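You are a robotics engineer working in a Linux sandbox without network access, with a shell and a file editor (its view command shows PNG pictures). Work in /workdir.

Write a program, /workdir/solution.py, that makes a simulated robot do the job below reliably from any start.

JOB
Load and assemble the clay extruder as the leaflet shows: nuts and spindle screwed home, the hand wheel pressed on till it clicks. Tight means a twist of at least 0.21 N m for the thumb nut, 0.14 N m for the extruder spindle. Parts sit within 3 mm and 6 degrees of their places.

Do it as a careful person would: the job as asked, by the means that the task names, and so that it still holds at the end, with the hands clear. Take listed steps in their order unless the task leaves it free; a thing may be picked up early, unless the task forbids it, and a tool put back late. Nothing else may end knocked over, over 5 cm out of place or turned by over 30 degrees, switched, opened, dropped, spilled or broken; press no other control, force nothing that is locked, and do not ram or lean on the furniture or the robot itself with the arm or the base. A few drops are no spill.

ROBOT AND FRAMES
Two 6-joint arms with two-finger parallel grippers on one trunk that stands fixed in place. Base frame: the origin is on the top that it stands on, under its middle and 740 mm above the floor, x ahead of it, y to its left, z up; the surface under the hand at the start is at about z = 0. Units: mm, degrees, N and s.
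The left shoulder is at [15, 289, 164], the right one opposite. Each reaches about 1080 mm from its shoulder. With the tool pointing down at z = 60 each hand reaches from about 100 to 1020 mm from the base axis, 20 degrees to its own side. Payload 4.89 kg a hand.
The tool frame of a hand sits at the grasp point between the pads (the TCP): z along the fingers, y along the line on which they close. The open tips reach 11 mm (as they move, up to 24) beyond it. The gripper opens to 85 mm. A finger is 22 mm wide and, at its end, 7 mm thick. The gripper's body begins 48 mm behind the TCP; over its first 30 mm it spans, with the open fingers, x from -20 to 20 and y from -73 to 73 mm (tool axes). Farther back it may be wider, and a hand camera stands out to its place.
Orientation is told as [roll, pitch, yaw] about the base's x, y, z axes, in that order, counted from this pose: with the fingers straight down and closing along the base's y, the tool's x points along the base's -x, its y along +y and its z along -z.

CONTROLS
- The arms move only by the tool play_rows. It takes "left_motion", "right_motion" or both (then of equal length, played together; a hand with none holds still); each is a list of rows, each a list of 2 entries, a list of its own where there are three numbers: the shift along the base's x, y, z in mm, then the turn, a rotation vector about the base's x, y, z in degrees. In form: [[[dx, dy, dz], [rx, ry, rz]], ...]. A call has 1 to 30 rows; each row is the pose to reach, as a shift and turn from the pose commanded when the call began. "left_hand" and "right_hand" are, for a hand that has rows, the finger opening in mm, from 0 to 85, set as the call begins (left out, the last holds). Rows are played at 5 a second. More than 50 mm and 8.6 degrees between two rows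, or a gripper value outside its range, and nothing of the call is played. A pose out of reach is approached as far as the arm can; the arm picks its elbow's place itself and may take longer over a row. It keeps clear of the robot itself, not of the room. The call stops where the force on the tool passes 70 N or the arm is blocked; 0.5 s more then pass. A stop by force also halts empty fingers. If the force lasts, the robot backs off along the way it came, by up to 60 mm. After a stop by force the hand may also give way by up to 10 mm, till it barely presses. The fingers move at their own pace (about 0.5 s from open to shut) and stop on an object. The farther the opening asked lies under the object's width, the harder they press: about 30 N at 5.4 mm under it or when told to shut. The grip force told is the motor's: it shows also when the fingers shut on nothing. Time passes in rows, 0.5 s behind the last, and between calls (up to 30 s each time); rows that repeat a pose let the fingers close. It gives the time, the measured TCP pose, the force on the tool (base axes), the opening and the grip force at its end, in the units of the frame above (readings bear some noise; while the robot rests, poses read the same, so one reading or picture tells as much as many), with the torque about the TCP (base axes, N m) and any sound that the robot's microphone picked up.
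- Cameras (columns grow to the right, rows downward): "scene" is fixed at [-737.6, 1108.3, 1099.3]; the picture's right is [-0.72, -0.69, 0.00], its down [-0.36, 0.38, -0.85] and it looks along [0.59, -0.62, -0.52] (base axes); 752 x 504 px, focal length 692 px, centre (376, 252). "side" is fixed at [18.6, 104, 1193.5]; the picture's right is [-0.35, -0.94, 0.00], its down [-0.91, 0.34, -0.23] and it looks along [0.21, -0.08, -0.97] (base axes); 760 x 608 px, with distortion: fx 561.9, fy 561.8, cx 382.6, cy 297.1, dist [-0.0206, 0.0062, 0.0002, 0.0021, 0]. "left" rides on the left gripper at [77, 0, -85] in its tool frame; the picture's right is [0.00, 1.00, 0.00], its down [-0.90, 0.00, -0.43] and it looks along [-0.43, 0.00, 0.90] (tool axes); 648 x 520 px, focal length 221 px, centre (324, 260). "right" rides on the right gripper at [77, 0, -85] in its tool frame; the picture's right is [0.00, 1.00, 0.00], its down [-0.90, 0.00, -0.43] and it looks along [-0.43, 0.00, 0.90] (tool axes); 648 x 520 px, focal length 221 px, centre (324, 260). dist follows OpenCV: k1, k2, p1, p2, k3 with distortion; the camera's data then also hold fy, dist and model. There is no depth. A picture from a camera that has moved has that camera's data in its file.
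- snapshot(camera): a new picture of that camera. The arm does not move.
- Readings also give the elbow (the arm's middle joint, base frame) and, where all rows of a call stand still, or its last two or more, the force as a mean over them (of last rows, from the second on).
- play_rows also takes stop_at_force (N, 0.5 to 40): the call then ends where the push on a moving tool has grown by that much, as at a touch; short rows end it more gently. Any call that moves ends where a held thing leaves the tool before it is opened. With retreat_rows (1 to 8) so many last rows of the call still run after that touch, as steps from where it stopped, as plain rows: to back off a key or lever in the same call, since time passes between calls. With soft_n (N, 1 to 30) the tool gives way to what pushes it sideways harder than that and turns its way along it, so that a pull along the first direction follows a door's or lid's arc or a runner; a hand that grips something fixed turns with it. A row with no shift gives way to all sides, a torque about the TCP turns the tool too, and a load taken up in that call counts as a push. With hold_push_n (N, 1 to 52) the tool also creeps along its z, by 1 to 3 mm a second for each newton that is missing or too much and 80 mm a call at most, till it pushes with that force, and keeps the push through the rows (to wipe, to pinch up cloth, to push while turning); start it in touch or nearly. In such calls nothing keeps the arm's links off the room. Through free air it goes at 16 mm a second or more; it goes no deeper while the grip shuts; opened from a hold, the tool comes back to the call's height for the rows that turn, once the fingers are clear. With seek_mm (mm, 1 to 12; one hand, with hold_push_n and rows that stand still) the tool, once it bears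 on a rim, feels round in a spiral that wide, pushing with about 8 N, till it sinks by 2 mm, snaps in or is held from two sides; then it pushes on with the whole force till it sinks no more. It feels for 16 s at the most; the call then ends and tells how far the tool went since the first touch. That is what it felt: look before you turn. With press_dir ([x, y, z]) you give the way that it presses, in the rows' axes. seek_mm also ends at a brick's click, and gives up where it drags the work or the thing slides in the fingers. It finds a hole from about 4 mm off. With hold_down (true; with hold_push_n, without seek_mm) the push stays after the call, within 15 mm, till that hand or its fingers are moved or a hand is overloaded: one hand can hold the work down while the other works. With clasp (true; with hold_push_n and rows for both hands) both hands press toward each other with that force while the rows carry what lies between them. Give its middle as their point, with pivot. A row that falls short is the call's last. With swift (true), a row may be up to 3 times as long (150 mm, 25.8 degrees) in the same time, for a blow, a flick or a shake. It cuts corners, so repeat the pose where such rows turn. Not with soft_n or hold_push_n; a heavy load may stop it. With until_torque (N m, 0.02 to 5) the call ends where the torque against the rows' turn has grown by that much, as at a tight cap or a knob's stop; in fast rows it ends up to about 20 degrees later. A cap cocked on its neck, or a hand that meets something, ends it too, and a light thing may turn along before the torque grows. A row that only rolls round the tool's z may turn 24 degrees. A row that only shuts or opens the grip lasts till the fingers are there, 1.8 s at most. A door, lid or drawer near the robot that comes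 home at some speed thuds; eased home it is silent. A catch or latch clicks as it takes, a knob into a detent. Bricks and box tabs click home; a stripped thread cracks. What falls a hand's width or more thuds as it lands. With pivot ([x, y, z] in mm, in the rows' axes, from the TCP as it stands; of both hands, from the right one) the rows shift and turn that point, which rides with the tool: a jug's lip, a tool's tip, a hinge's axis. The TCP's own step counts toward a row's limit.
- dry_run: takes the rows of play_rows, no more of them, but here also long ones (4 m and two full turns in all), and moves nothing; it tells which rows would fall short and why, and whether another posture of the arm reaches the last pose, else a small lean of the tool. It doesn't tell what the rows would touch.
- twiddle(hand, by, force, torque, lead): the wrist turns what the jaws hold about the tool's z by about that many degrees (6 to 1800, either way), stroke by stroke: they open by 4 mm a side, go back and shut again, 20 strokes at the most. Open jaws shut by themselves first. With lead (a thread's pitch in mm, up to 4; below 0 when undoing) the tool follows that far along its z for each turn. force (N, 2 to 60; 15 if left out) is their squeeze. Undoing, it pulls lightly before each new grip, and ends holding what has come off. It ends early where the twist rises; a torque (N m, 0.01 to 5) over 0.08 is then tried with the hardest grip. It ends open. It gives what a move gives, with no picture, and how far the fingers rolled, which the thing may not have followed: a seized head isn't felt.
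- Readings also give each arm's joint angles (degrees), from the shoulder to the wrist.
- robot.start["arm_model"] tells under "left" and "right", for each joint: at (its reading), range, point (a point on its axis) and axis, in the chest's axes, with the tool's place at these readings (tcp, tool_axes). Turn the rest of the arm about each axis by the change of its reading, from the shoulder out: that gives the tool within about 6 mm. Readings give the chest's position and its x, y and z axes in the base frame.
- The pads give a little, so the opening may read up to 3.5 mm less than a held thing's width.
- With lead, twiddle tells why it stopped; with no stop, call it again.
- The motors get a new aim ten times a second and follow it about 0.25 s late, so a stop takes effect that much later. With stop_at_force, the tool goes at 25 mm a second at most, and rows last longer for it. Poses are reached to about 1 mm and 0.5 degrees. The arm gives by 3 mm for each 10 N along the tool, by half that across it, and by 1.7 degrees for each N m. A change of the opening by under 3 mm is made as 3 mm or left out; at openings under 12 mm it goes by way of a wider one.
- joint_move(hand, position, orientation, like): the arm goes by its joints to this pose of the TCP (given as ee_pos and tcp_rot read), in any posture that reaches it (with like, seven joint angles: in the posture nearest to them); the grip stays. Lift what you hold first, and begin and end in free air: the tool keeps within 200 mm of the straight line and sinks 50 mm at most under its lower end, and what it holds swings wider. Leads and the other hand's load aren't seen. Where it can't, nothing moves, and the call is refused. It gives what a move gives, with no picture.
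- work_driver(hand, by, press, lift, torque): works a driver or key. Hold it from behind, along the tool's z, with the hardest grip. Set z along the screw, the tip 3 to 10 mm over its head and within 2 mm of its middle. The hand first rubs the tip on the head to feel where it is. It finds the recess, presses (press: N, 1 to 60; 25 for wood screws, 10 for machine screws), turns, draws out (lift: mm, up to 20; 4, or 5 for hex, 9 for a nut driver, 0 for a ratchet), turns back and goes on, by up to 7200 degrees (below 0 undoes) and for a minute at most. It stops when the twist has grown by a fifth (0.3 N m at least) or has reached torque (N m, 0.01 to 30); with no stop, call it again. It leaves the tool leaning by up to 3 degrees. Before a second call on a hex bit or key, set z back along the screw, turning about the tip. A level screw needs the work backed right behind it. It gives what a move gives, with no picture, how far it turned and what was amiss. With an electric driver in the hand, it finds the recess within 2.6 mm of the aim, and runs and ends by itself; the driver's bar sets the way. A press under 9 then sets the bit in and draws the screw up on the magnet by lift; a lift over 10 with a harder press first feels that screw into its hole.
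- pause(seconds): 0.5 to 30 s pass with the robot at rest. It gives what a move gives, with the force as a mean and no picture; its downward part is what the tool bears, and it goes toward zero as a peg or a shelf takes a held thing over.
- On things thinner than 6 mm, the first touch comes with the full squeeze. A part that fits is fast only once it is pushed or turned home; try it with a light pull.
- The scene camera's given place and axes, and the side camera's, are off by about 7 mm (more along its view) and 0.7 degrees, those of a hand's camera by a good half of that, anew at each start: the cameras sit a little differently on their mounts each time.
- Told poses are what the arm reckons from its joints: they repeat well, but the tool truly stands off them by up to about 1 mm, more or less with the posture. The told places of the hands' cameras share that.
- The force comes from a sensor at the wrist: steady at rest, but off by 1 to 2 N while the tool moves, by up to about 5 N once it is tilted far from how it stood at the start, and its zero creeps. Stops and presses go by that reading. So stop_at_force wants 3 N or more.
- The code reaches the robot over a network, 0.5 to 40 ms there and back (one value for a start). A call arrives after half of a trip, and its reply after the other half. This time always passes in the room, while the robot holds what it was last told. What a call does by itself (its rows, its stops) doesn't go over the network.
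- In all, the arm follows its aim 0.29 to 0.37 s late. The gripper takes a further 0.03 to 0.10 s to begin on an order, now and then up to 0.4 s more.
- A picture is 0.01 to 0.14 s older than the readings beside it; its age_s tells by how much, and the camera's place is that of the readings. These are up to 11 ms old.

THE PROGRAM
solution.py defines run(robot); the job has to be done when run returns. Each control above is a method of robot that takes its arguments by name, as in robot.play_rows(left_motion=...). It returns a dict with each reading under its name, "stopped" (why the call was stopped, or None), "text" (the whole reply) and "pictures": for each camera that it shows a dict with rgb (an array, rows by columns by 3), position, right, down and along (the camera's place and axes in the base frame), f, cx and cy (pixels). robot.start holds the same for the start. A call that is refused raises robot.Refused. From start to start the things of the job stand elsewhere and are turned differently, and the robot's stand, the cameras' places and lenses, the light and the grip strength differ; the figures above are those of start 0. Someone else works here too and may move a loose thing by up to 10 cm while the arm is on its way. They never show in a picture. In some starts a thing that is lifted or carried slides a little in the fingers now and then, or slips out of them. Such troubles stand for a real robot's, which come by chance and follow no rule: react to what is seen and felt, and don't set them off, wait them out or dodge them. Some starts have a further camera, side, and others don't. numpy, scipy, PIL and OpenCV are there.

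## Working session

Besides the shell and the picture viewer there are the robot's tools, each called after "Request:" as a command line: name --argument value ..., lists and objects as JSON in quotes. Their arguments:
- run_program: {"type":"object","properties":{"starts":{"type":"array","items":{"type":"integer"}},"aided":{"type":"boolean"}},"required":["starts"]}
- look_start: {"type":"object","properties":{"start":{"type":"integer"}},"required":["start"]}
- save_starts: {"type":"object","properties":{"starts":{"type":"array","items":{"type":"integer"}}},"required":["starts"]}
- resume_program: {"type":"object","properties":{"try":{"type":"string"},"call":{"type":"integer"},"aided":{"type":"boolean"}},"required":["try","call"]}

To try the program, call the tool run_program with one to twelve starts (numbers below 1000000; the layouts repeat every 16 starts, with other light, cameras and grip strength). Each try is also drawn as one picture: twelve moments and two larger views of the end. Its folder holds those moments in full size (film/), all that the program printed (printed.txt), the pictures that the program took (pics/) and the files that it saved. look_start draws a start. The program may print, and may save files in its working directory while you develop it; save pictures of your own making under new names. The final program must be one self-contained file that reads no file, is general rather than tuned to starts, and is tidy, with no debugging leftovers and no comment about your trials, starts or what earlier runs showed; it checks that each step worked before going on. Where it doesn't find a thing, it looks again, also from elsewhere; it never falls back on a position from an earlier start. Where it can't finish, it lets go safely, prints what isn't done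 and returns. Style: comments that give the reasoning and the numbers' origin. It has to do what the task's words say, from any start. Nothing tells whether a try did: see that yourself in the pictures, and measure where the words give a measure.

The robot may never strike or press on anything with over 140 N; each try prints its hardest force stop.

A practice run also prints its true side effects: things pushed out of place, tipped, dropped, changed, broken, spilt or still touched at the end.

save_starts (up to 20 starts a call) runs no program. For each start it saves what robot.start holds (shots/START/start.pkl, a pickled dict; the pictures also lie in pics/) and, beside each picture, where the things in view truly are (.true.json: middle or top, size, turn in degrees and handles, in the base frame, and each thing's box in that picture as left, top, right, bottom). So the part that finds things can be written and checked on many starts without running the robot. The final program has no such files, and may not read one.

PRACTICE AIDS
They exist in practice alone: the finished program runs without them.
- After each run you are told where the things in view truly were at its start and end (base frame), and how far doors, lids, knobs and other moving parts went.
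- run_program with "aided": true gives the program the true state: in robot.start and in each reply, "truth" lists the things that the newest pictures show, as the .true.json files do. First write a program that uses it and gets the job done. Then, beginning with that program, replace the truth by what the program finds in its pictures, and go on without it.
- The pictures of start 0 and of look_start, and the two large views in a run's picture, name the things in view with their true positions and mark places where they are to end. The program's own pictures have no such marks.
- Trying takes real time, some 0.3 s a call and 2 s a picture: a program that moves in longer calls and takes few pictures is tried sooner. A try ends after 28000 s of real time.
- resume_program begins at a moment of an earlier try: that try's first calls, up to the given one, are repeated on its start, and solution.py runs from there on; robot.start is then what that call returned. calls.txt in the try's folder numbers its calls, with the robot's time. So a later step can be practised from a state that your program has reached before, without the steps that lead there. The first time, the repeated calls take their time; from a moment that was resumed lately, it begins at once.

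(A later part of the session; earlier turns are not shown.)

View /workdir/tmp/m_side_0.png

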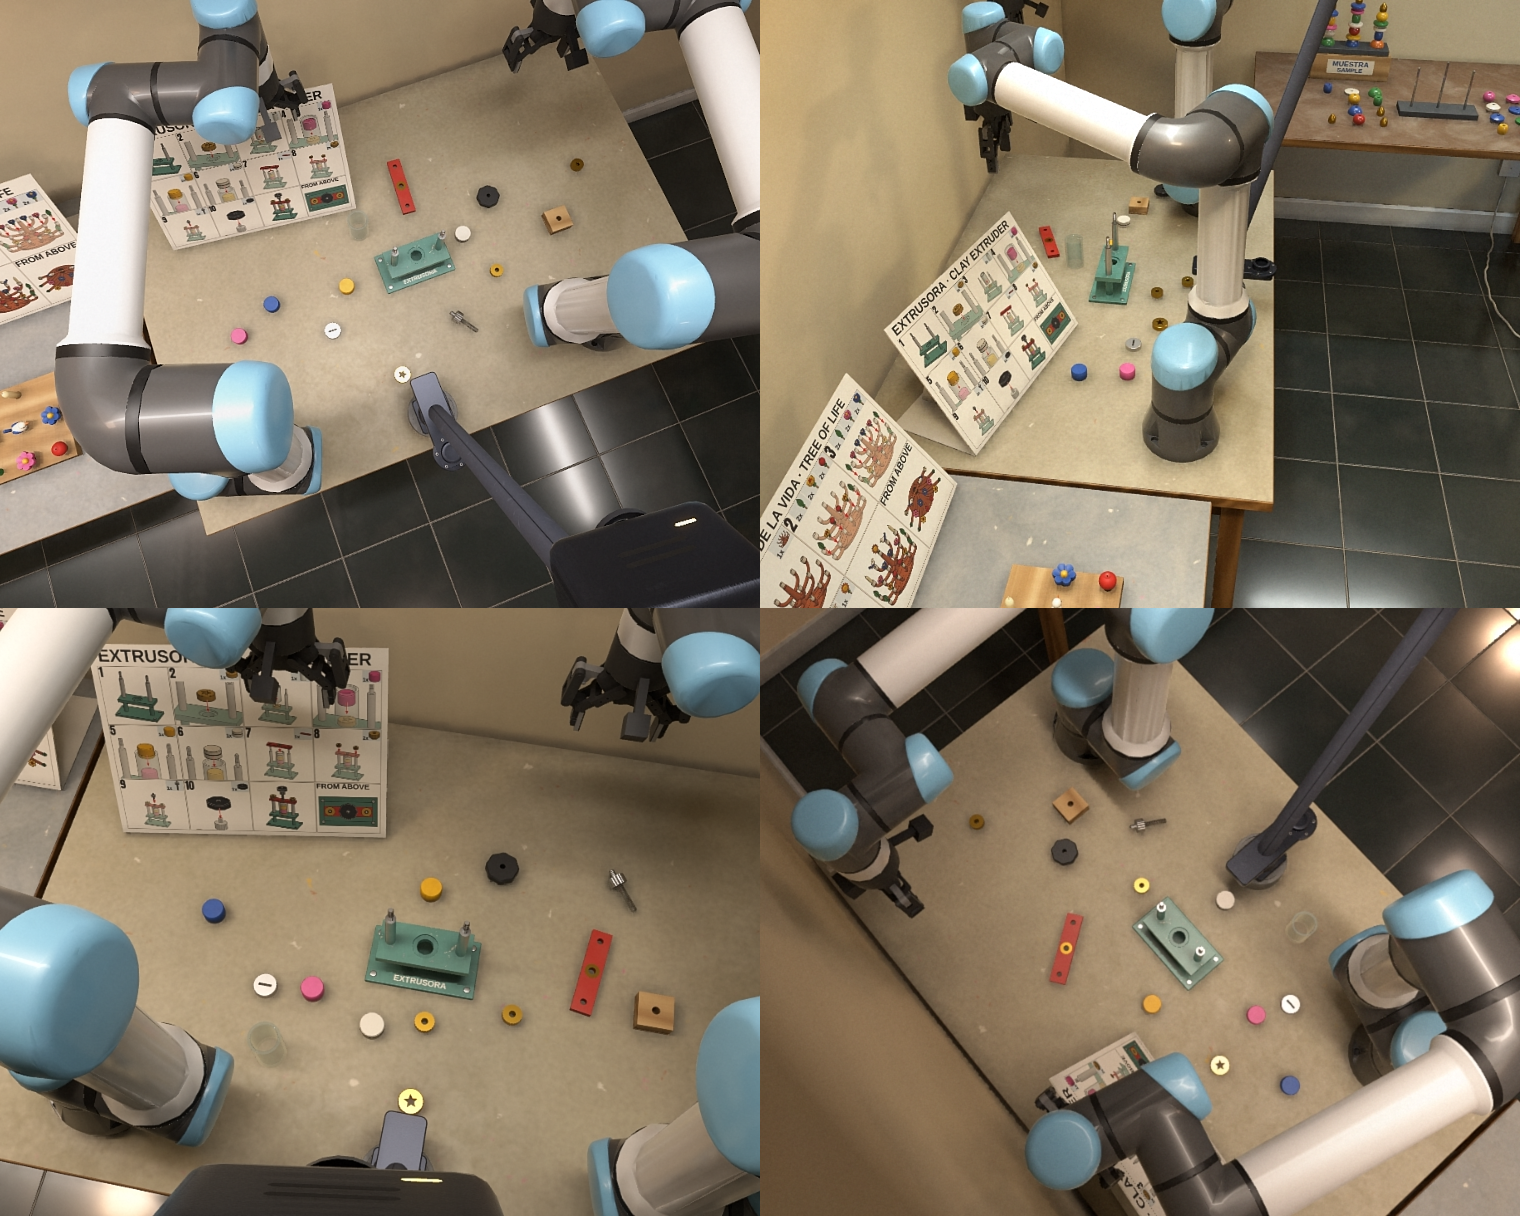

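View /workdir/tmp/m_scene_0.png

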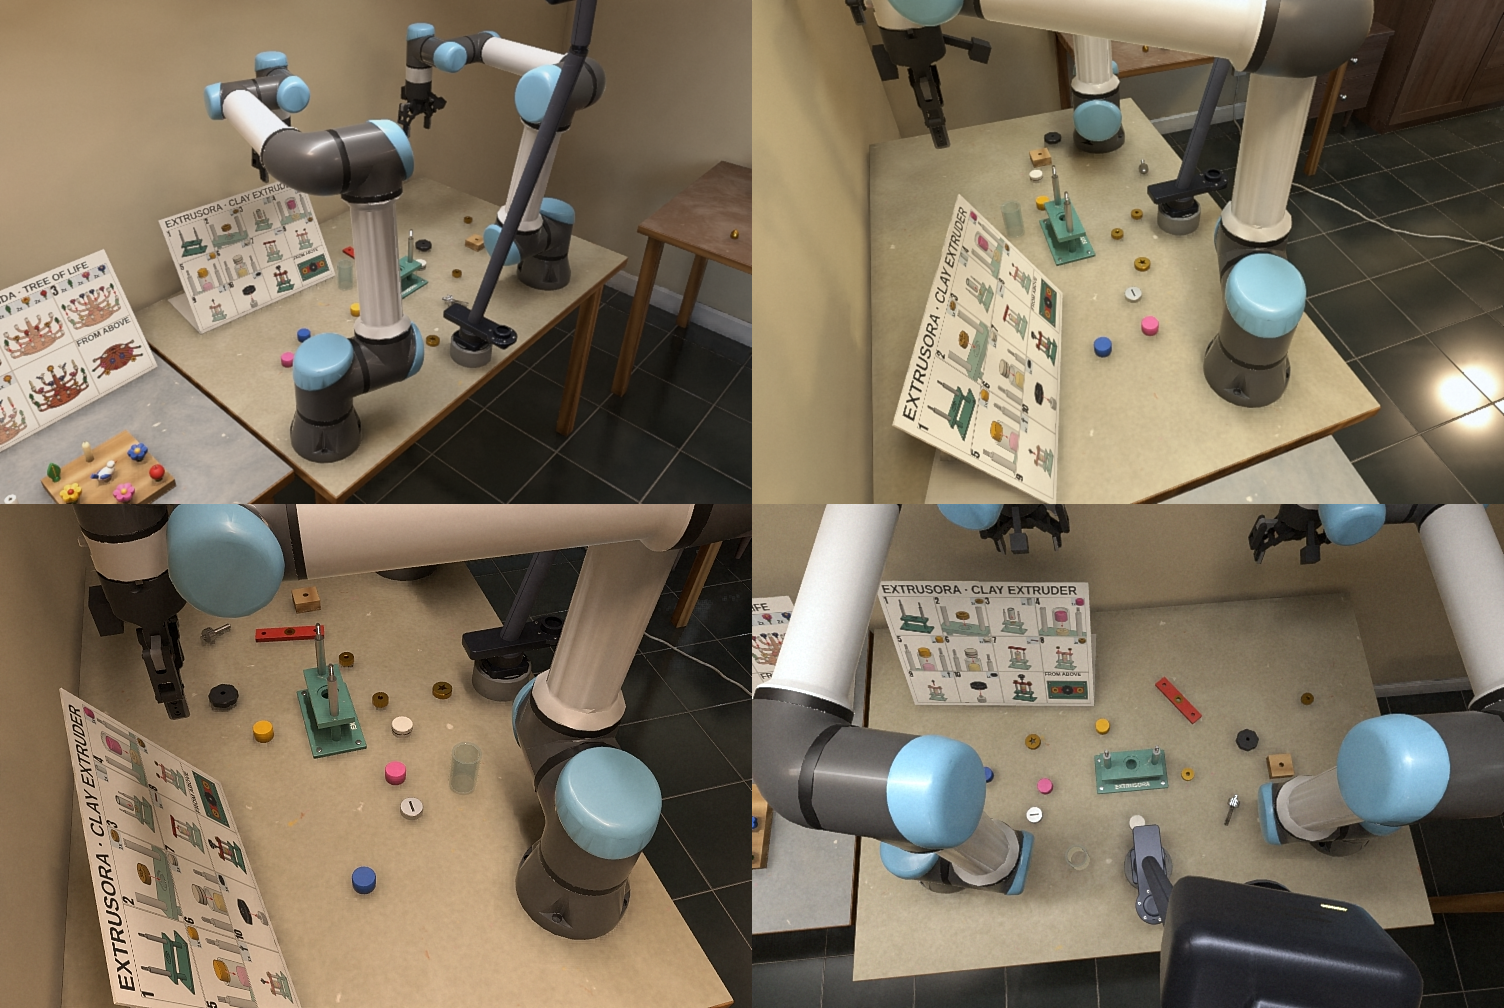

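View /workdir/tmp/m_left_0.png

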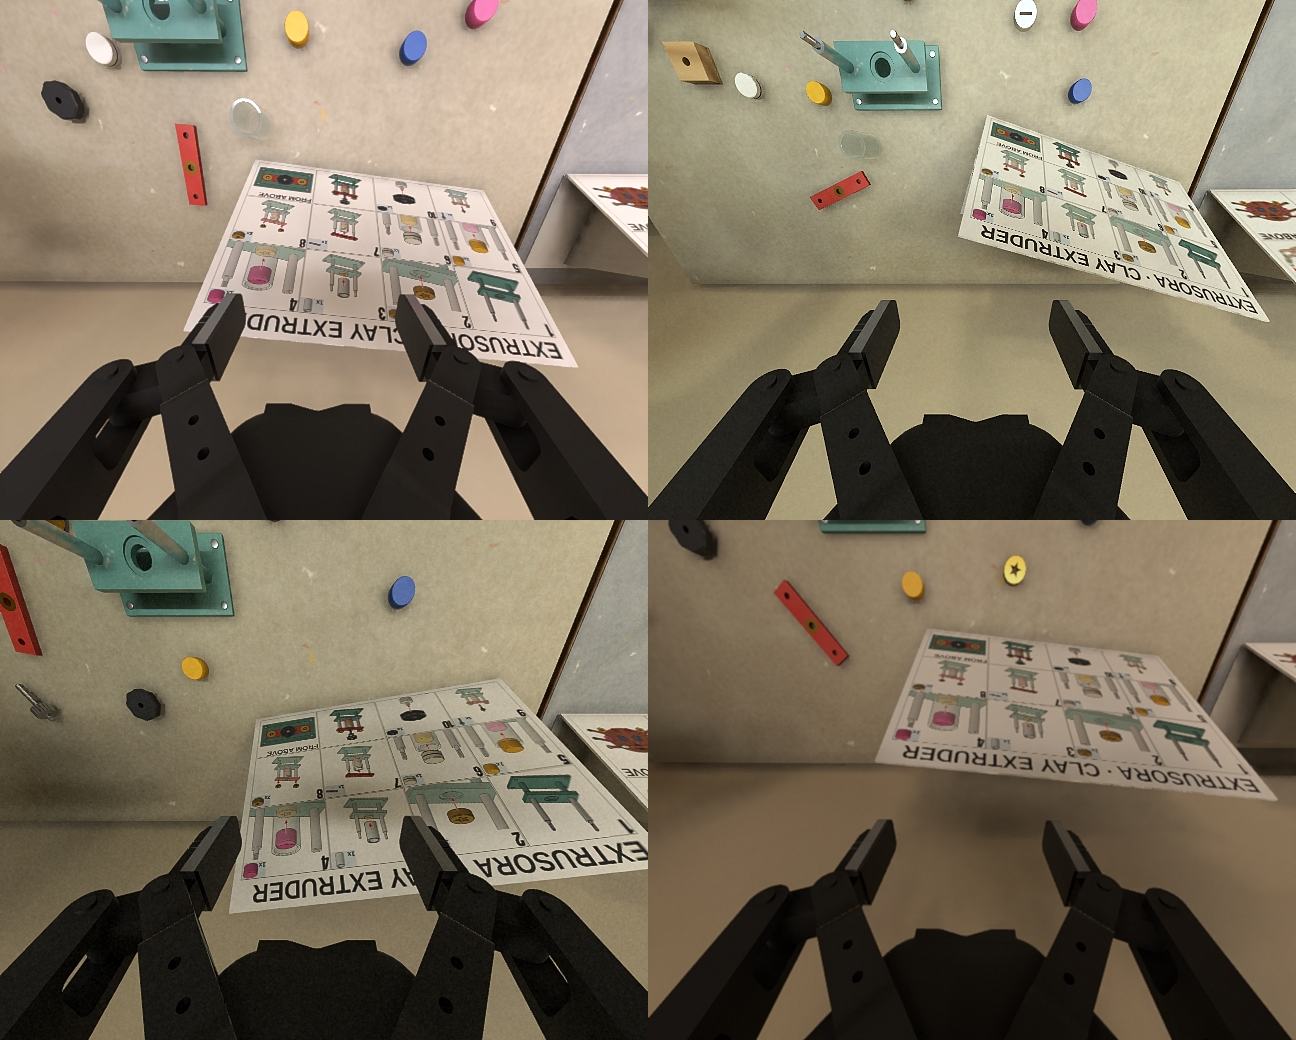

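```bash
cd /workdir; cat > solution.py <<'EOF'
import numpy as np, cv2, os, sys, pickle
from scipy.spatial.transform import Rotation as Rot
R0=np.diag([-1.,1,-1])
def ori(rpy): return Rot.from_euler('xyz',rpy,degrees=True).as_matrix()@R0
class B:
    def __init__(s,robot):
        s.r=robot; s.last=robot.start
    def pose(s,h): return np.array(s.last[h+'_ee_pos'],float), ori(s.last[h+'_tcp_rot'])
    def go(s,h,p,rpy,grip=None,**kw):
        p0,Ra=s.pose(h); R=ori(rpy)
        d=np.array(p,float)-p0; rv=Rot.from_matrix(R@Ra.T).as_rotvec(degrees=True)
        n=int(max(1,np.ceil(np.linalg.norm(d)/40),np.ceil(np.linalg.norm(rv)/8)))
        rows=[[list(d*i/n),list(rv*i/n)] for i in range(1,n+1)]
        a={h+'_motion':rows}
        if grip is not None: a[h+'_hand']=grip
        s.last=s.r.play_rows(**a,**kw)
        print(h,p,rpy,'->',s.last[h+'_ee_pos'],s.last[h+'_tcp_rot'],s.last['stopped'],list(s.last.get('pictures',{})))
        return s.last
    def snap(s,c):
        r=s.r.snapshot(camera=c); return r
def run(robot):
    print(os.getcwd(), sys.path, os.listdir('.'))
    print([a for a in dir(robot)])
    print(robot.start.get('truth'))
    b=B(robot)
    b.go('left',[470,190,330],[0,0,-7])
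    print(b.last['text'])
    for y in (290,110):
        for (x,z) in ((490,300),(440,200)):
            b.go('left',[x+(y-190)*0.12,y,z],[0,-45,-7])
            r=b.snap('left')
    print(r['text'], r.keys())
    b.go('left',[400,200,330],[0,0,0])
    b.go('right',[360,-80,260],[0,0,0]); b.snap('right')
    b.go('right',[360,-80,190],[0,0,0]); b.snap('right')
    b.go('right',[230,-80,150],[0,-45,0]); b.snap('right')
    b.go('right',[230,-136,150],[0,0,0]); 
    b.go('right',[220,-136,40],[0,0,0]); b.snap('right')
    b.go('right',[220,-136,150],[0,0,0]); 
    b.go('right',[400,-260,200],[0,0,0]); 
    b.go('right',[430,-260,50],[0,0,0]); b.snap('right')
    b.go('right',[350,-420,60],[0,0,0]); b.snap('right')
EOF
```

```text
(no output)
```

Request:
run_program --starts '[0]' --aided true

```text
start 0: the program ran to its end; ended at 23 s after 25 calls; force stops 1, the hardest at 91 N; side effects: none; picture: runs/002_start0/film.png
truly, at the start (base frame, mm): star die middle [95.0, 28.0, 6.0], turned 18.0 degrees; extruder barrel middle [429.0, 5.0, 37.0], turned -76.0 degrees; pink clay billet middle [293.0, 327.0, 11.0], turned -26.0 degrees; yellow clay billet middle [316.0, 74.0, 11.0], turned 41.0 degrees; extruder piston middle [339.0, -209.0, 10.0], turned 179.0 degrees; extruder yoke middle [496.0, -122.0, 5.0], turned 176.0 degrees; thumb nut middle [235.0, -247.0, 8.0], turned -174.0 degrees; thumb nut middle [402.0, -520.0, 8.0], turned 71.0 degrees; extruder spindle middle [154.0, -136.0, 11.0], turned 167.0 degrees; hand wheel middle [401.0, -296.0, 10.0], turned 28.0 degrees; leaflet middle [603.0, 189.0, 133.0], turned -97.0 degrees; spindle rest middle [295.0, -420.0, 12.0], turned -90.0 degrees; blue clay billet middle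 [335.0, 240.0, 11.0], turned -90.0 degrees
truly, at the end (base frame, mm): star die middle [95.0, 28.0, 6.0], turned 18.0 degrees; extruder barrel middle [429.0, 5.0, 37.0], turned -76.0 degrees; pink clay billet middle [293.0, 327.0, 11.0], turned -26.0 degrees; yellow clay billet middle [316.0, 74.0, 11.0], turned 41.0 degrees; extruder piston middle [339.0, -209.0, 10.0], turned 179.0 degrees; extruder yoke middle [496.0, -122.0, 5.0], turned 176.0 degrees; thumb nut middle [235.0, -247.0, 8.0], turned -174.0 degrees; thumb nut middle [402.0, -520.0, 8.0], turned 71.0 degrees; extruder spindle middle [154.0, -136.0, 11.0], turned 167.0 degrees; hand wheel middle [401.0, -296.0, 10.0], turned 28.0 degrees; spindle rest middle [295.0, -420.0, 12.0], turned -90.0 degrees; leaflet middle [603.0, 189.0, 133.0], turned -97.0 degrees; blue clay billet middle [335.0, 240.0, 11.0], turned -90.0 degrees; ribbon die middle [235.0, 135.0, 6.0], turned -90.0 degrees
, {'name': 'spindle rest', 'centre': [295.0, -420.0, 12.0], 'size': [50.0, 50.0, 24.0], 'yaw': -90.0, 'tilt': 0, 'foot_top_z': [0.0, 24.0]}, {'name': 'blue clay billet', 'centre': [335.0, 240.0, 11.0], 'size': [33.0, 33.0, 22.0], 'yaw': -90.0, 'tilt': 0, 'foot_top_z': [0.0, 22.0]}]
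left [470, 190, 330] [0, 0, -7] -> [469.6, 190.5, 329.9] [-0.3, 0.0, -6.8] None []
clock: 1.3
left_ee_pos: [469.6, 190.5, 329.9]
left_tcp_rot: [-0.3, 0.0, -6.8]
left_ft_force: [0.1, -0.3, 0.4]
left_torque: [0.04, 0.02, 0.0]
left_opening: 85.1
left_finger_force: 0.1
left_joint angles: [12.5, -5.7, 0.0, 97.9, 92.3, 89.7, 5.7]
left_elbow: [17.0, 422.1, 586.9]
right_ee_pos: [509.7, -375.3, 331.1]
right_tcp_rot: [-0.1, -0.1, 0.1]
right_ft_force: [-0.4, 0.0, 0.1]
right_torque: [0.0, -0.05, -0.01]
right_opening: 85.1
right_finger_force: 0.0
right_joint angles: [-11.5, -8.2, 0.0, 99.9, 91.8, 90.1, -11.6]
right_elbow: [2.0, -401.0, 585.0]
left joints allow a turn about the tool's z of: [180.0, -170.0]
chest position: [-0.1, -0.1, 164.1]
chest axes: [[1.0, 0.0001, 0.0], [-0.0001, 1.0, 0.0], [0.0, 0.0, 1.0]]
left [502.0, 290, 300] [0, -45, -7] -> [502.6, 289.7, 300.2] [0.4, -45.1, -7.4] None []
left [452.0, 290, 200] [0, -45, -7] -> [451.6, 289.8, 200.2] [0.4, -45.2, -7.3] None []
left [480.4, 110, 300] [0, -45, -7] -> [480.8, 109.7, 299.3] [0.0, -44.6, -6.9] None []
left [430.4, 110, 200] [0, -45, -7] -> [430.3, 110.8, 201.0] [-0.6, -45.2, -6.6] None []
taken dict_keys(['stopped', 'text', 'taken', 'truth', 'pictures'])
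left [400, 200, 330] [0, 0, 0] -> [399.6, 199.9, 329.9] [0.2, -0.1, -0.2] None []
right [360, -80, 260] [0, 0, 0] -> [359.3, -79.8, 259.8] [-0.4, -0.1, 0.0] None []
right [360, -80, 190] [0, 0, 0] -> [360.8, -80.3, 190.5] [0.3, 0.2, 0.0] None []
right [230, -80, 150] [0, -45, 0] -> [319.1, -80.3, 180.8] [2.3, -25.2, -6.9] stopped in row 5 (right hand): the force on the tool passed its limit at 91 N (the readings are from after the stop); the commanded pose is now the measured one []
right [230, -136, 150] [0, 0, 0] -> [230.6, -135.2, 150.2] [0.2, 0.8, 2.0] None []
right [220, -136, 40] [0, 0, 0] -> [220.3, -136.3, 40.5] [-0.3, 0.4, 0.2] None []
right [220, -136, 150] [0, 0, 0] -> [220.0, -136.6, 149.7] [0.3, -0.3, -0.3] None []
right [400, -260, 200] [0, 0, 0] -> [400.3, -260.2, 199.8] [0.0, 0.3, 0.3] None []
right [430, -260, 50] [0, 0, 0] -> [429.7, -258.9, 49.5] [-0.2, -0.1, -0.3] None []
right [350, -420, 60] [0, 0, 0] -> [350.4, -419.7, 60.6] [0.2, -0.3, -0.2] None []
```

```bash
cd /workdir; ls -R runs/002_start0; head -c 900 runs/002_start0/printed.txt; echo; cat runs/002_start0/calls.txt | cut -c1-200
```

```text
runs/002_start0:
calls.txt
film
film.png
pics
printed.txt
solution.py

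runs/002_start0/film:
00_0s.png
01_0s.png
02_6s.png
03_6s.png
04_6s.png
05_12s.png
06_12s.png
07_18s.png
08_18s.png
09_18s.png
10_23s.png
11_23s.png

runs/002_start0/pics:
000_left.json
000_left.png
000_right.json
000_right.png
000_scene.json
000_scene.png
000_side.json
000_side.png
003_left.json
003_left.png
005_left.json
005_left.png
008_left.json
008_left.png
010_left.json
010_left.png
014_right.json
014_right.png
016_right.json
016_right.png
018_right.json
018_right.png
021_right.json
021_right.png
026_right.json
026_right.png
028_right.json
028_right.png
['Refused', '__class__', '__delattr__', '__dict__', '__dir__', '__doc__', '__eq__', '__firstlineno__', '__format__', '__ge__', '__getattr__', '__getattribute__', '__getstate__', '__gt__', '__hash__', '__init__', '__init_subclass__', '__le__', '__lt__', '__module__', '__ne__', '__new__', '__reduce__', '__reduce_ex__', '__repr__', '__setattr__', '__sizeof__', '__static_attributes__', '__str__', '__subclasshook__', '__weakref__', '_answ
1 1.3 s play_rows
2 3.1 s play_rows
3 3.1 s snapshot
4 4.3 s play_rows
5 4.3 s snapshot
6 6.1 s play_rows
7 6.1 s snapshot
8 7.3 s play_rows
9 7.3 s snapshot
10 9.2 s play_rows
11 11.6 s play_rows
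12 11.6 s snapshot
13 12.6 s play_rows
14 12.6 s snapshot
15 14.0 s play_rows
16 14.0 s snapshot
17 15.4 s play_rows
18 16.6 s play_rows
19 16.6 s snapshot
20 17.8 s play_rows
21 19.6 s play_rows
22 21.0 s play_rows
23 21.0 s snapshot
24 22.6 s play_rows
25 22.6 s snapshot
```

View /workdir/runs/002_start0/film.png

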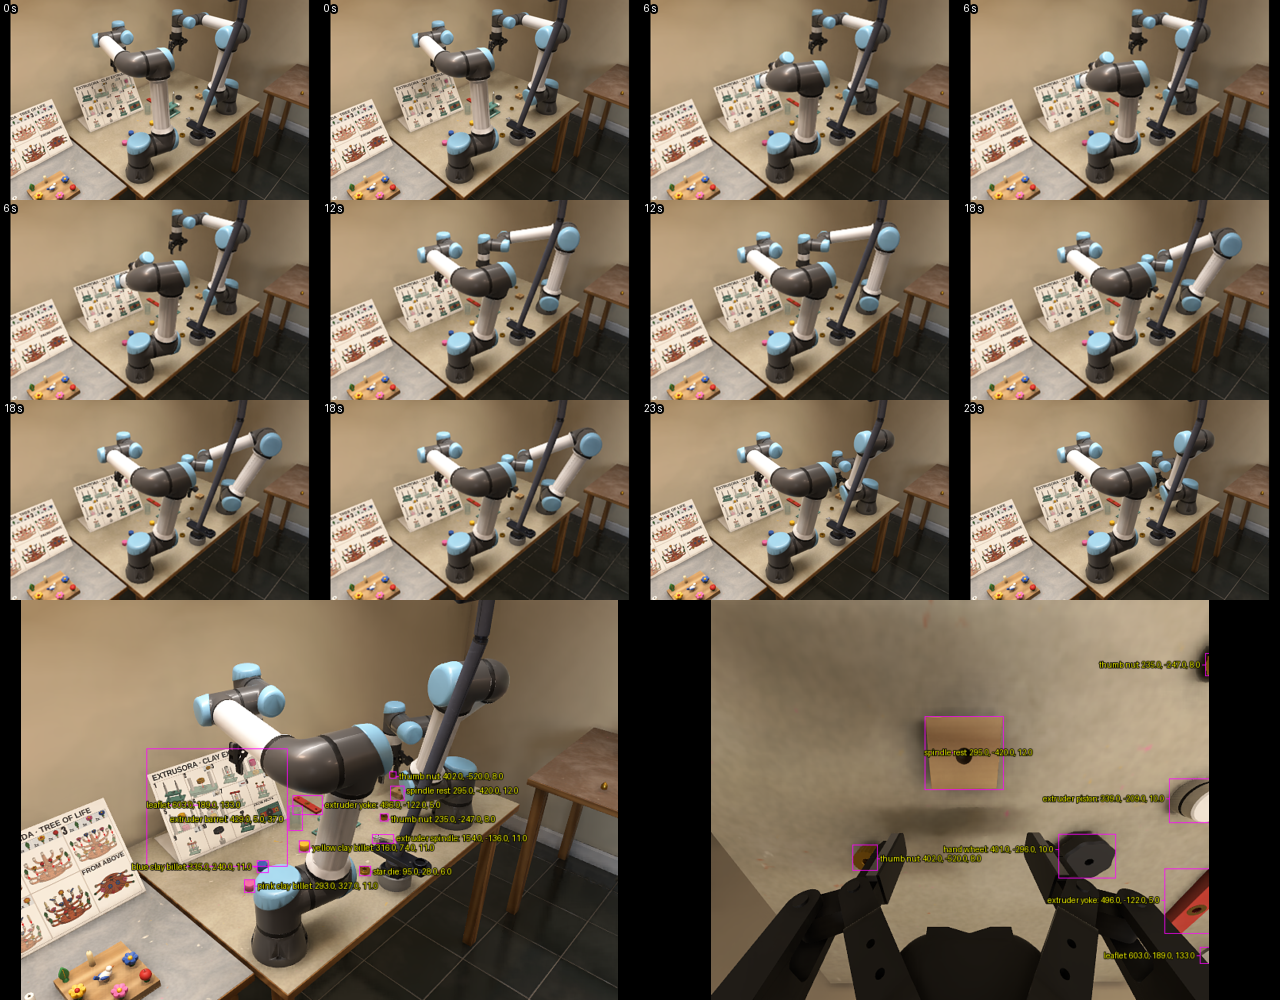

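```bash
cd /workdir; python3 -c "
import cv2,numpy as np
d='runs/002_start0/pics/'
for n in ['003','005','008','010']:
    im=cv2.imread(d+n+'_left.png')[::-1,::-1]
    cv2.imwrite('tmp/l'+n+'.png',cv2.resize(im[130:],None,fx=2.4,fy=2.4,interpolation=cv2.INTER_CUBIC))
ims=[cv2.imread(d+n+'_right.png') for n in ['014','016','018','021','026','028']]
cv2.imwrite('tmp/a.png',np.vstack([np.hstack(ims[:3]),np.hstack(ims[3:])]))
"
```

```text
(no output)
```

View /workdir/tmp/l003.png

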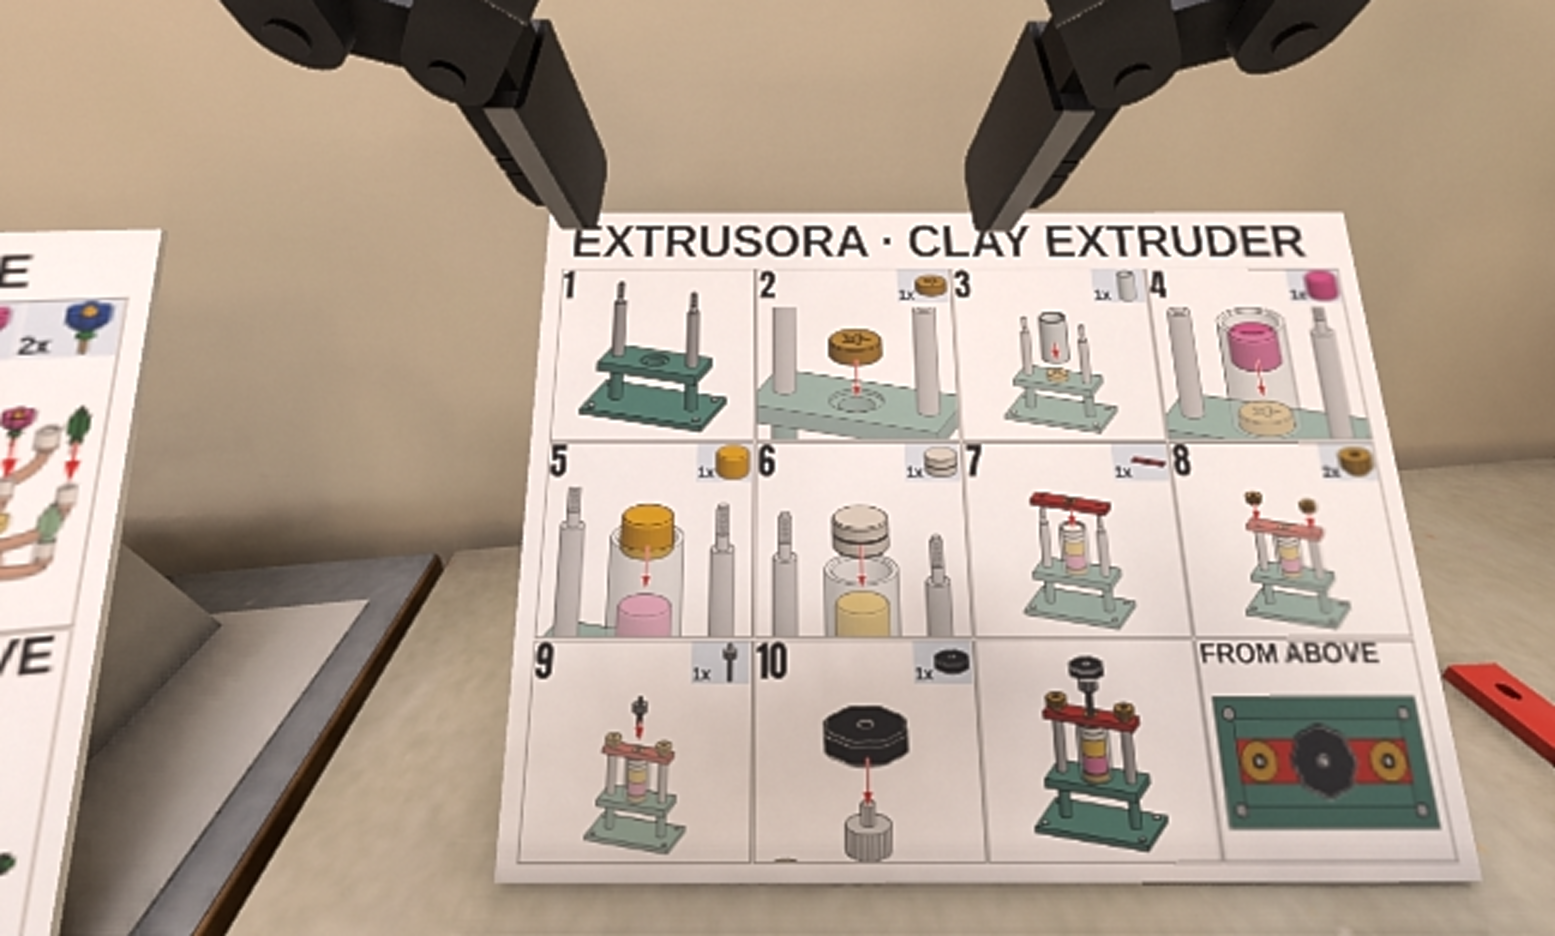

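View /workdir/tmp/l010.png

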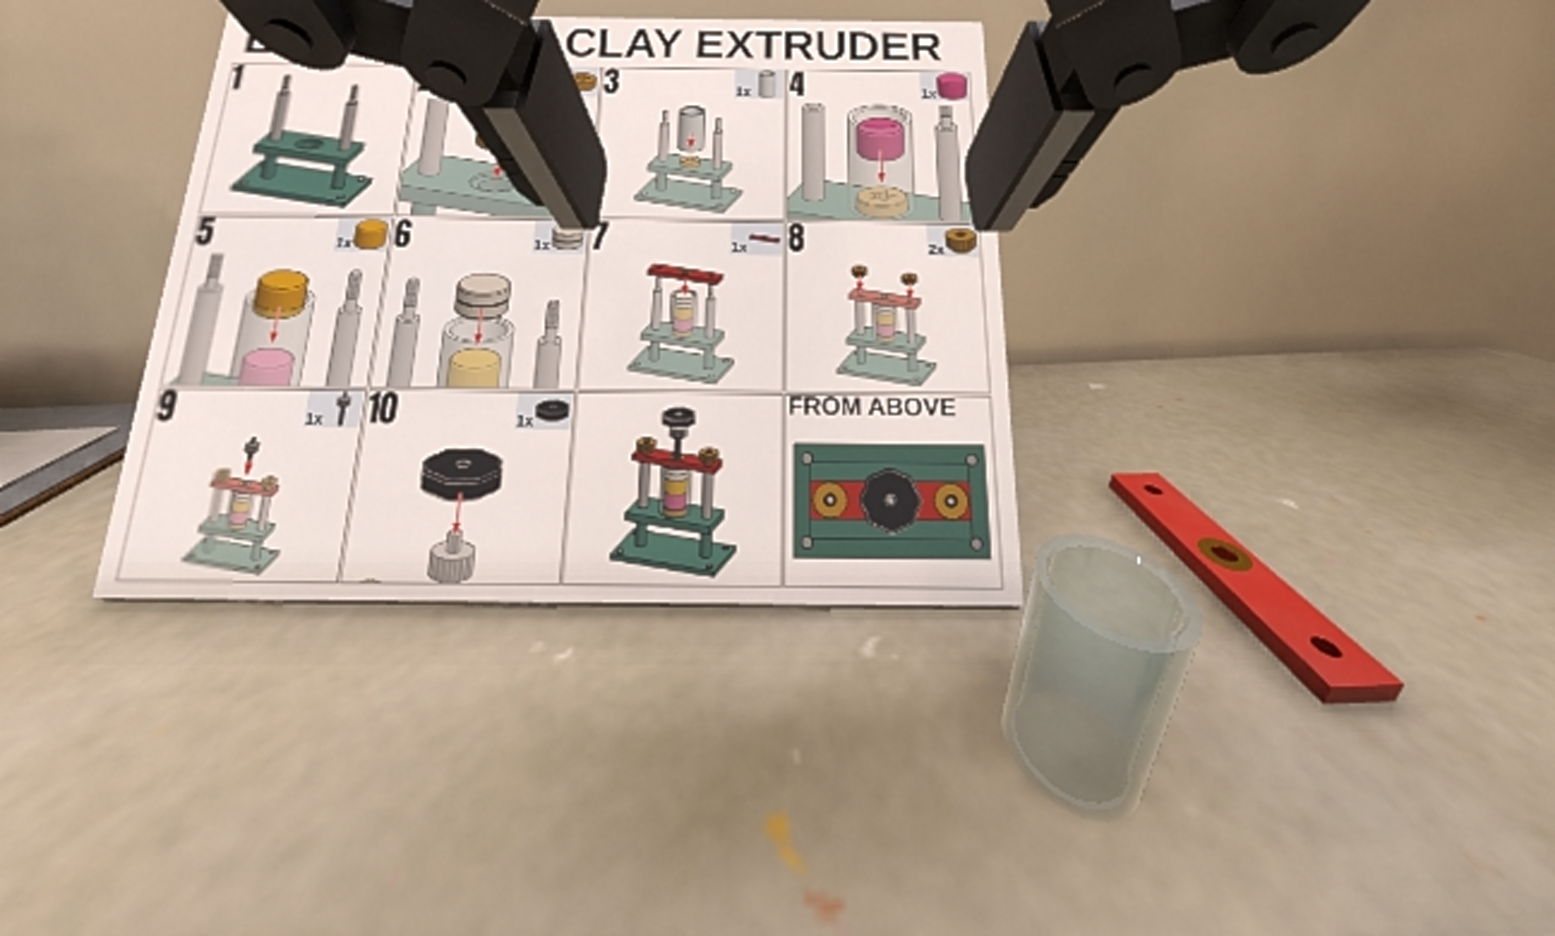

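View /workdir/tmp/a.png

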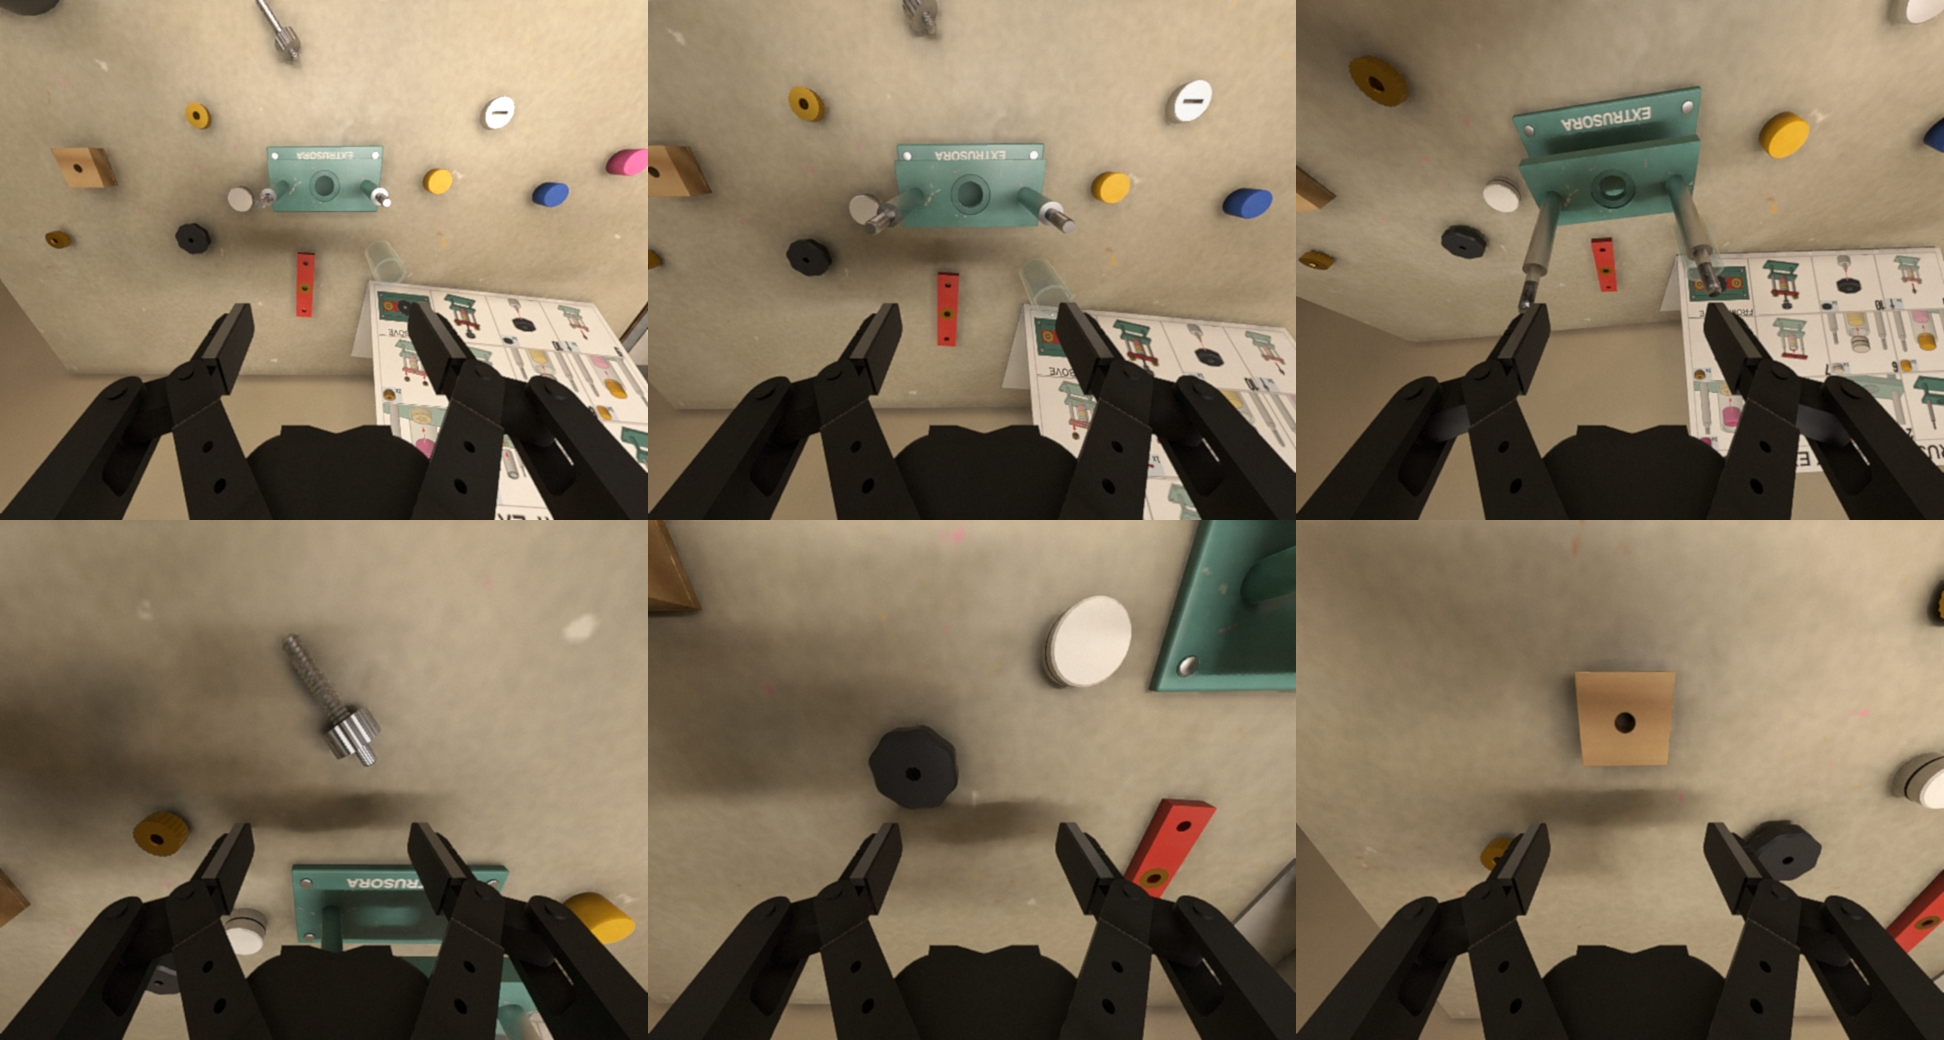

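```bash
cd /workdir; cat > tmp/leaf.py <<'EOF'
import pickle,json,glob,cv2,numpy as np
def proj(c,P):
    d=np.asarray(P,float)-c['position']
    x=d@c['right']/(d@c['along']); y=d@c['down']/(d@c['along'])
    if 'dist' in c:
        k1,k2,p1,p2,k3=c['dist']; r=x*x+y*y; g=1+k1*r+k2*r*r+k3*r**3
        x,y=x*g+2*p1*x*y+p2*(r+2*x*x), y*g+p1*(r+2*y*y)+2*p2*x*y
    return np.stack([c['f']*x+c['cx'],c.get('fy',c['f'])*y+c['cy']],-1)
outs=[]
for i in range(16):
    s=pickle.load(open(f'shots/{i}/start.pkl','rb'))
    print(i,s['left_ee_pos'],s['left_tcp_rot'],s['right_ee_pos'],s['right_tcp_rot'],s['chest position'],[(k,v['rgb'].shape,v['f'],v['cx'],v['cy'],v.get('dist')) for k,v in s['pictures'].items() if k in('left','right')], list(s['pictures']))
    t=[t for t in json.load(open(f'shots/{i}/pics/000_left.true.json'))['things'] if t['name']=='leaflet'][0]
    a=np.radians(t['yaw']); u=np.array([np.cos(a),np.sin(a),0]); n=np.array([-np.sin(a),np.cos(a),0])
    U,V=np.meshgrid(np.linspace(-220,220,440),np.linspace(1,0,330))
    P=np.array([*t['centre'][:2],0])+U[...,None]*u+(V[...,None]*186-96)*n+V[...,None]*np.array([0,0,265])
    c=s['pictures']['left']; m=proj(c,P).astype(np.float32)
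    outs.append(cv2.remap(c['rgb'][...,::-1].copy(),m[...,0],m[...,1],cv2.INTER_CUBIC))
cv2.imwrite('tmp/a.png',np.vstack([np.hstack(outs[i:i+4]) for i in range(0,16,4)]))
EOF
python3 tmp/leaf.py
```

```text
0 [549.9, 111.0, 342.8] [0.0, 0.0, 0.0] [509.7, -375.6, 331.1] [-0.2, -0.1, 0.0] [-0.1, -0.1, 164.1] [('right', (520, 648, 3), 221.0, 324.0, 260.0, None), ('left', (520, 648, 3), 221.0, 324.0, 260.0, None)] ['scene', 'right', 'left', 'side']
1 [463.7, 102.7, 404.2] [0.1, -0.1, -0.1] [573.0, -439.2, 410.2] [0.0, 0.0, 0.0] [0.2, 0.0, 163.9] [('right', (520, 648, 3), 221.0, 324.0, 260.0, None), ('left', (520, 648, 3), 221.0, 324.0, 260.0, None)] ['scene', 'right', 'left', 'side']
2 [512.7, 227.6, 327.7] [0.0, 0.0, 0.0] [534.2, -171.3, 328.1] [0.0, 0.0, 0.0] [0.1, -0.1, 164.1] [('right', (520, 648, 3), 221.0, 324.0, 260.0, None), ('left', (520, 648, 3), 221.0, 324.0, 260.0, None)] ['scene', 'right', 'left', 'side']
3 [535.9, 166.5, 378.1] [0.0, 0.0, 0.0] [520.0, -296.3, 321.0] [0.0, 0.0, 0.0] [0.1, -0.0, 164.1] [('right', (520, 648, 3), 221.0, 324.0, 260.0, None), ('left', (520, 648, 3), 221.0, 324.0, 260.0, None)] ['scene', 'right', 'left', 'side']
4 [549.8, 257.1, 356.4] [0.0, 0.0, 0.0] [520.6, -207.8, 341.6] [0.0, 0.0, 0.0] [0.1, -0.0, 164.1] [('right', (520, 648, 3), 221.0, 324.0, 260.0, None), ('left', (520, 648, 3), 221.0, 324.0, 260.0, None)] ['scene', 'right', 'left', 'side']
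5 [465.7, 91.8, 369.1] [0.0, 0.0, 0.0] [601.9, -414.7, 349.9] [0.0, 0.0, 0.0] [0.0, 0.1, 164.0] [('right', (520, 648, 3), 221.0, 324.0, 260.0, None), ('left', (520, 648, 3), 221.0, 324.0, 260.0, None)] ['scene', 'right', 'left', 'side']
6 [435.0, 427.3, 414.4] [0.0, 0.0, -0.1] [474.6, 3.1, 389.5] [0.0, 0.0, 0.0] [-0.1, 0.0, 164.0] [('right', (520, 648, 3), 221.0, 324.0, 260.0, None), ('left', (520, 648, 3), 221.0, 324.0, 260.0, None)] ['scene', 'right', 'left', 'side']
7 [459.9, 115.6, 407.3] [0.0, 0.1, 0.0] [566.6, -240.9, 331.2] [0.0, 0.0, -0.1] [-0.1, -0.0, 164.0] [('right', (520, 648, 3), 221.0, 324.0, 260.0, None), ('left', (520, 648, 3), 221.0, 324.0, 260.0, None)] ['scene', 'right', 'left', 'side']
8 [570.8, 361.6, 353.8] [0.0, 0.1, -0.1] [534.9, -167.3, 320.4] [-0.1, 0.1, 0.0] [-0.0, 0.0, 164.0] [('right', (520, 648, 3), 221.0, 324.0, 260.0, None), ('left', (520, 648, 3), 221.0, 324.0, 260.0, None)] ['scene', 'right', 'left', 'side']
9 [573.1, 273.2, 381.4] [-0.1, -0.1, 0.0] [515.0, -222.9, 366.3] [0.0, -0.1, 0.0] [0.0, 0.1, 164.2] [('right', (520, 648, 3), 221.0, 324.0, 260.0, None), ('left', (520, 648, 3), 221.0, 324.0, 260.0, None)] ['scene', 'right', 'left', 'side']
10 [558.9, 56.3, 367.5] [-0.1, -0.1, -0.2] [513.1, -282.1, 367.4] [0.0, 0.0, 0.0] [-0.1, 0.0, 164.0] [('right', (520, 648, 3), 221.0, 324.0, 260.0, None), ('left', (520, 648, 3), 221.0, 324.0, 260.0, None)] ['scene', 'right', 'left', 'side']
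11 [567.5, 285.2, 342.0] [0.0, 0.0, 0.0] [537.2, -163.2, 344.8] [0.0, 0.0, 0.0] [0.0, 0.2, 164.0] [('right', (520, 648, 3), 221.0, 324.0, 260.0, None), ('left', (520, 648, 3), 221.0, 324.0, 260.0, None)] ['scene', 'right', 'left', 'side']
12 [519.5, 210.6, 347.3] [0.0, 0.0, 0.1] [517.0, -218.0, 410.6] [0.0, 0.0, 0.0] [-0.0, -0.2, 163.9] [('right', (520, 648, 3), 221.0, 324.0, 260.0, None), ('left', (520, 648, 3), 221.0, 324.0, 260.0, None)] ['scene', 'right', 'left', 'side']
13 [533.8, 171.2, 356.1] [0.0, 0.1, 0.0] [492.2, -271.1, 377.5] [0.0, 0.0, -0.1] [-0.0, 0.0, 164.1] [('right', (520, 648, 3), 221.0, 324.0, 260.0, None), ('left', (520, 648, 3), 221.0, 324.0, 260.0, None)] ['scene', 'right', 'left', 'side']
14 [459.3, 119.0, 387.1] [0.1, -0.1, -0.2] [589.3, -316.0, 341.9] [-0.1, 0.1, -0.1] [0.0, -0.0, 163.9] [('right', (520, 648, 3), 221.0, 324.0, 260.0, None), ('left', (520, 648, 3), 221.0, 324.0, 260.0, None)] ['scene', 'right', 'left', 'side']
15 [547.7, 122.3, 320.6] [0.0, 0.0, 0.0] [535.8, -389.3, 413.8] [-0.1, 0.0, 0.0] [-0.1, -0.2, 163.9] [('right', (520, 648, 3), 221.0, 324.0, 260.0, None), ('left', (520, 648, 3), 221.0, 324.0, 260.0, None)] ['scene', 'right', 'left', 'side']
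```

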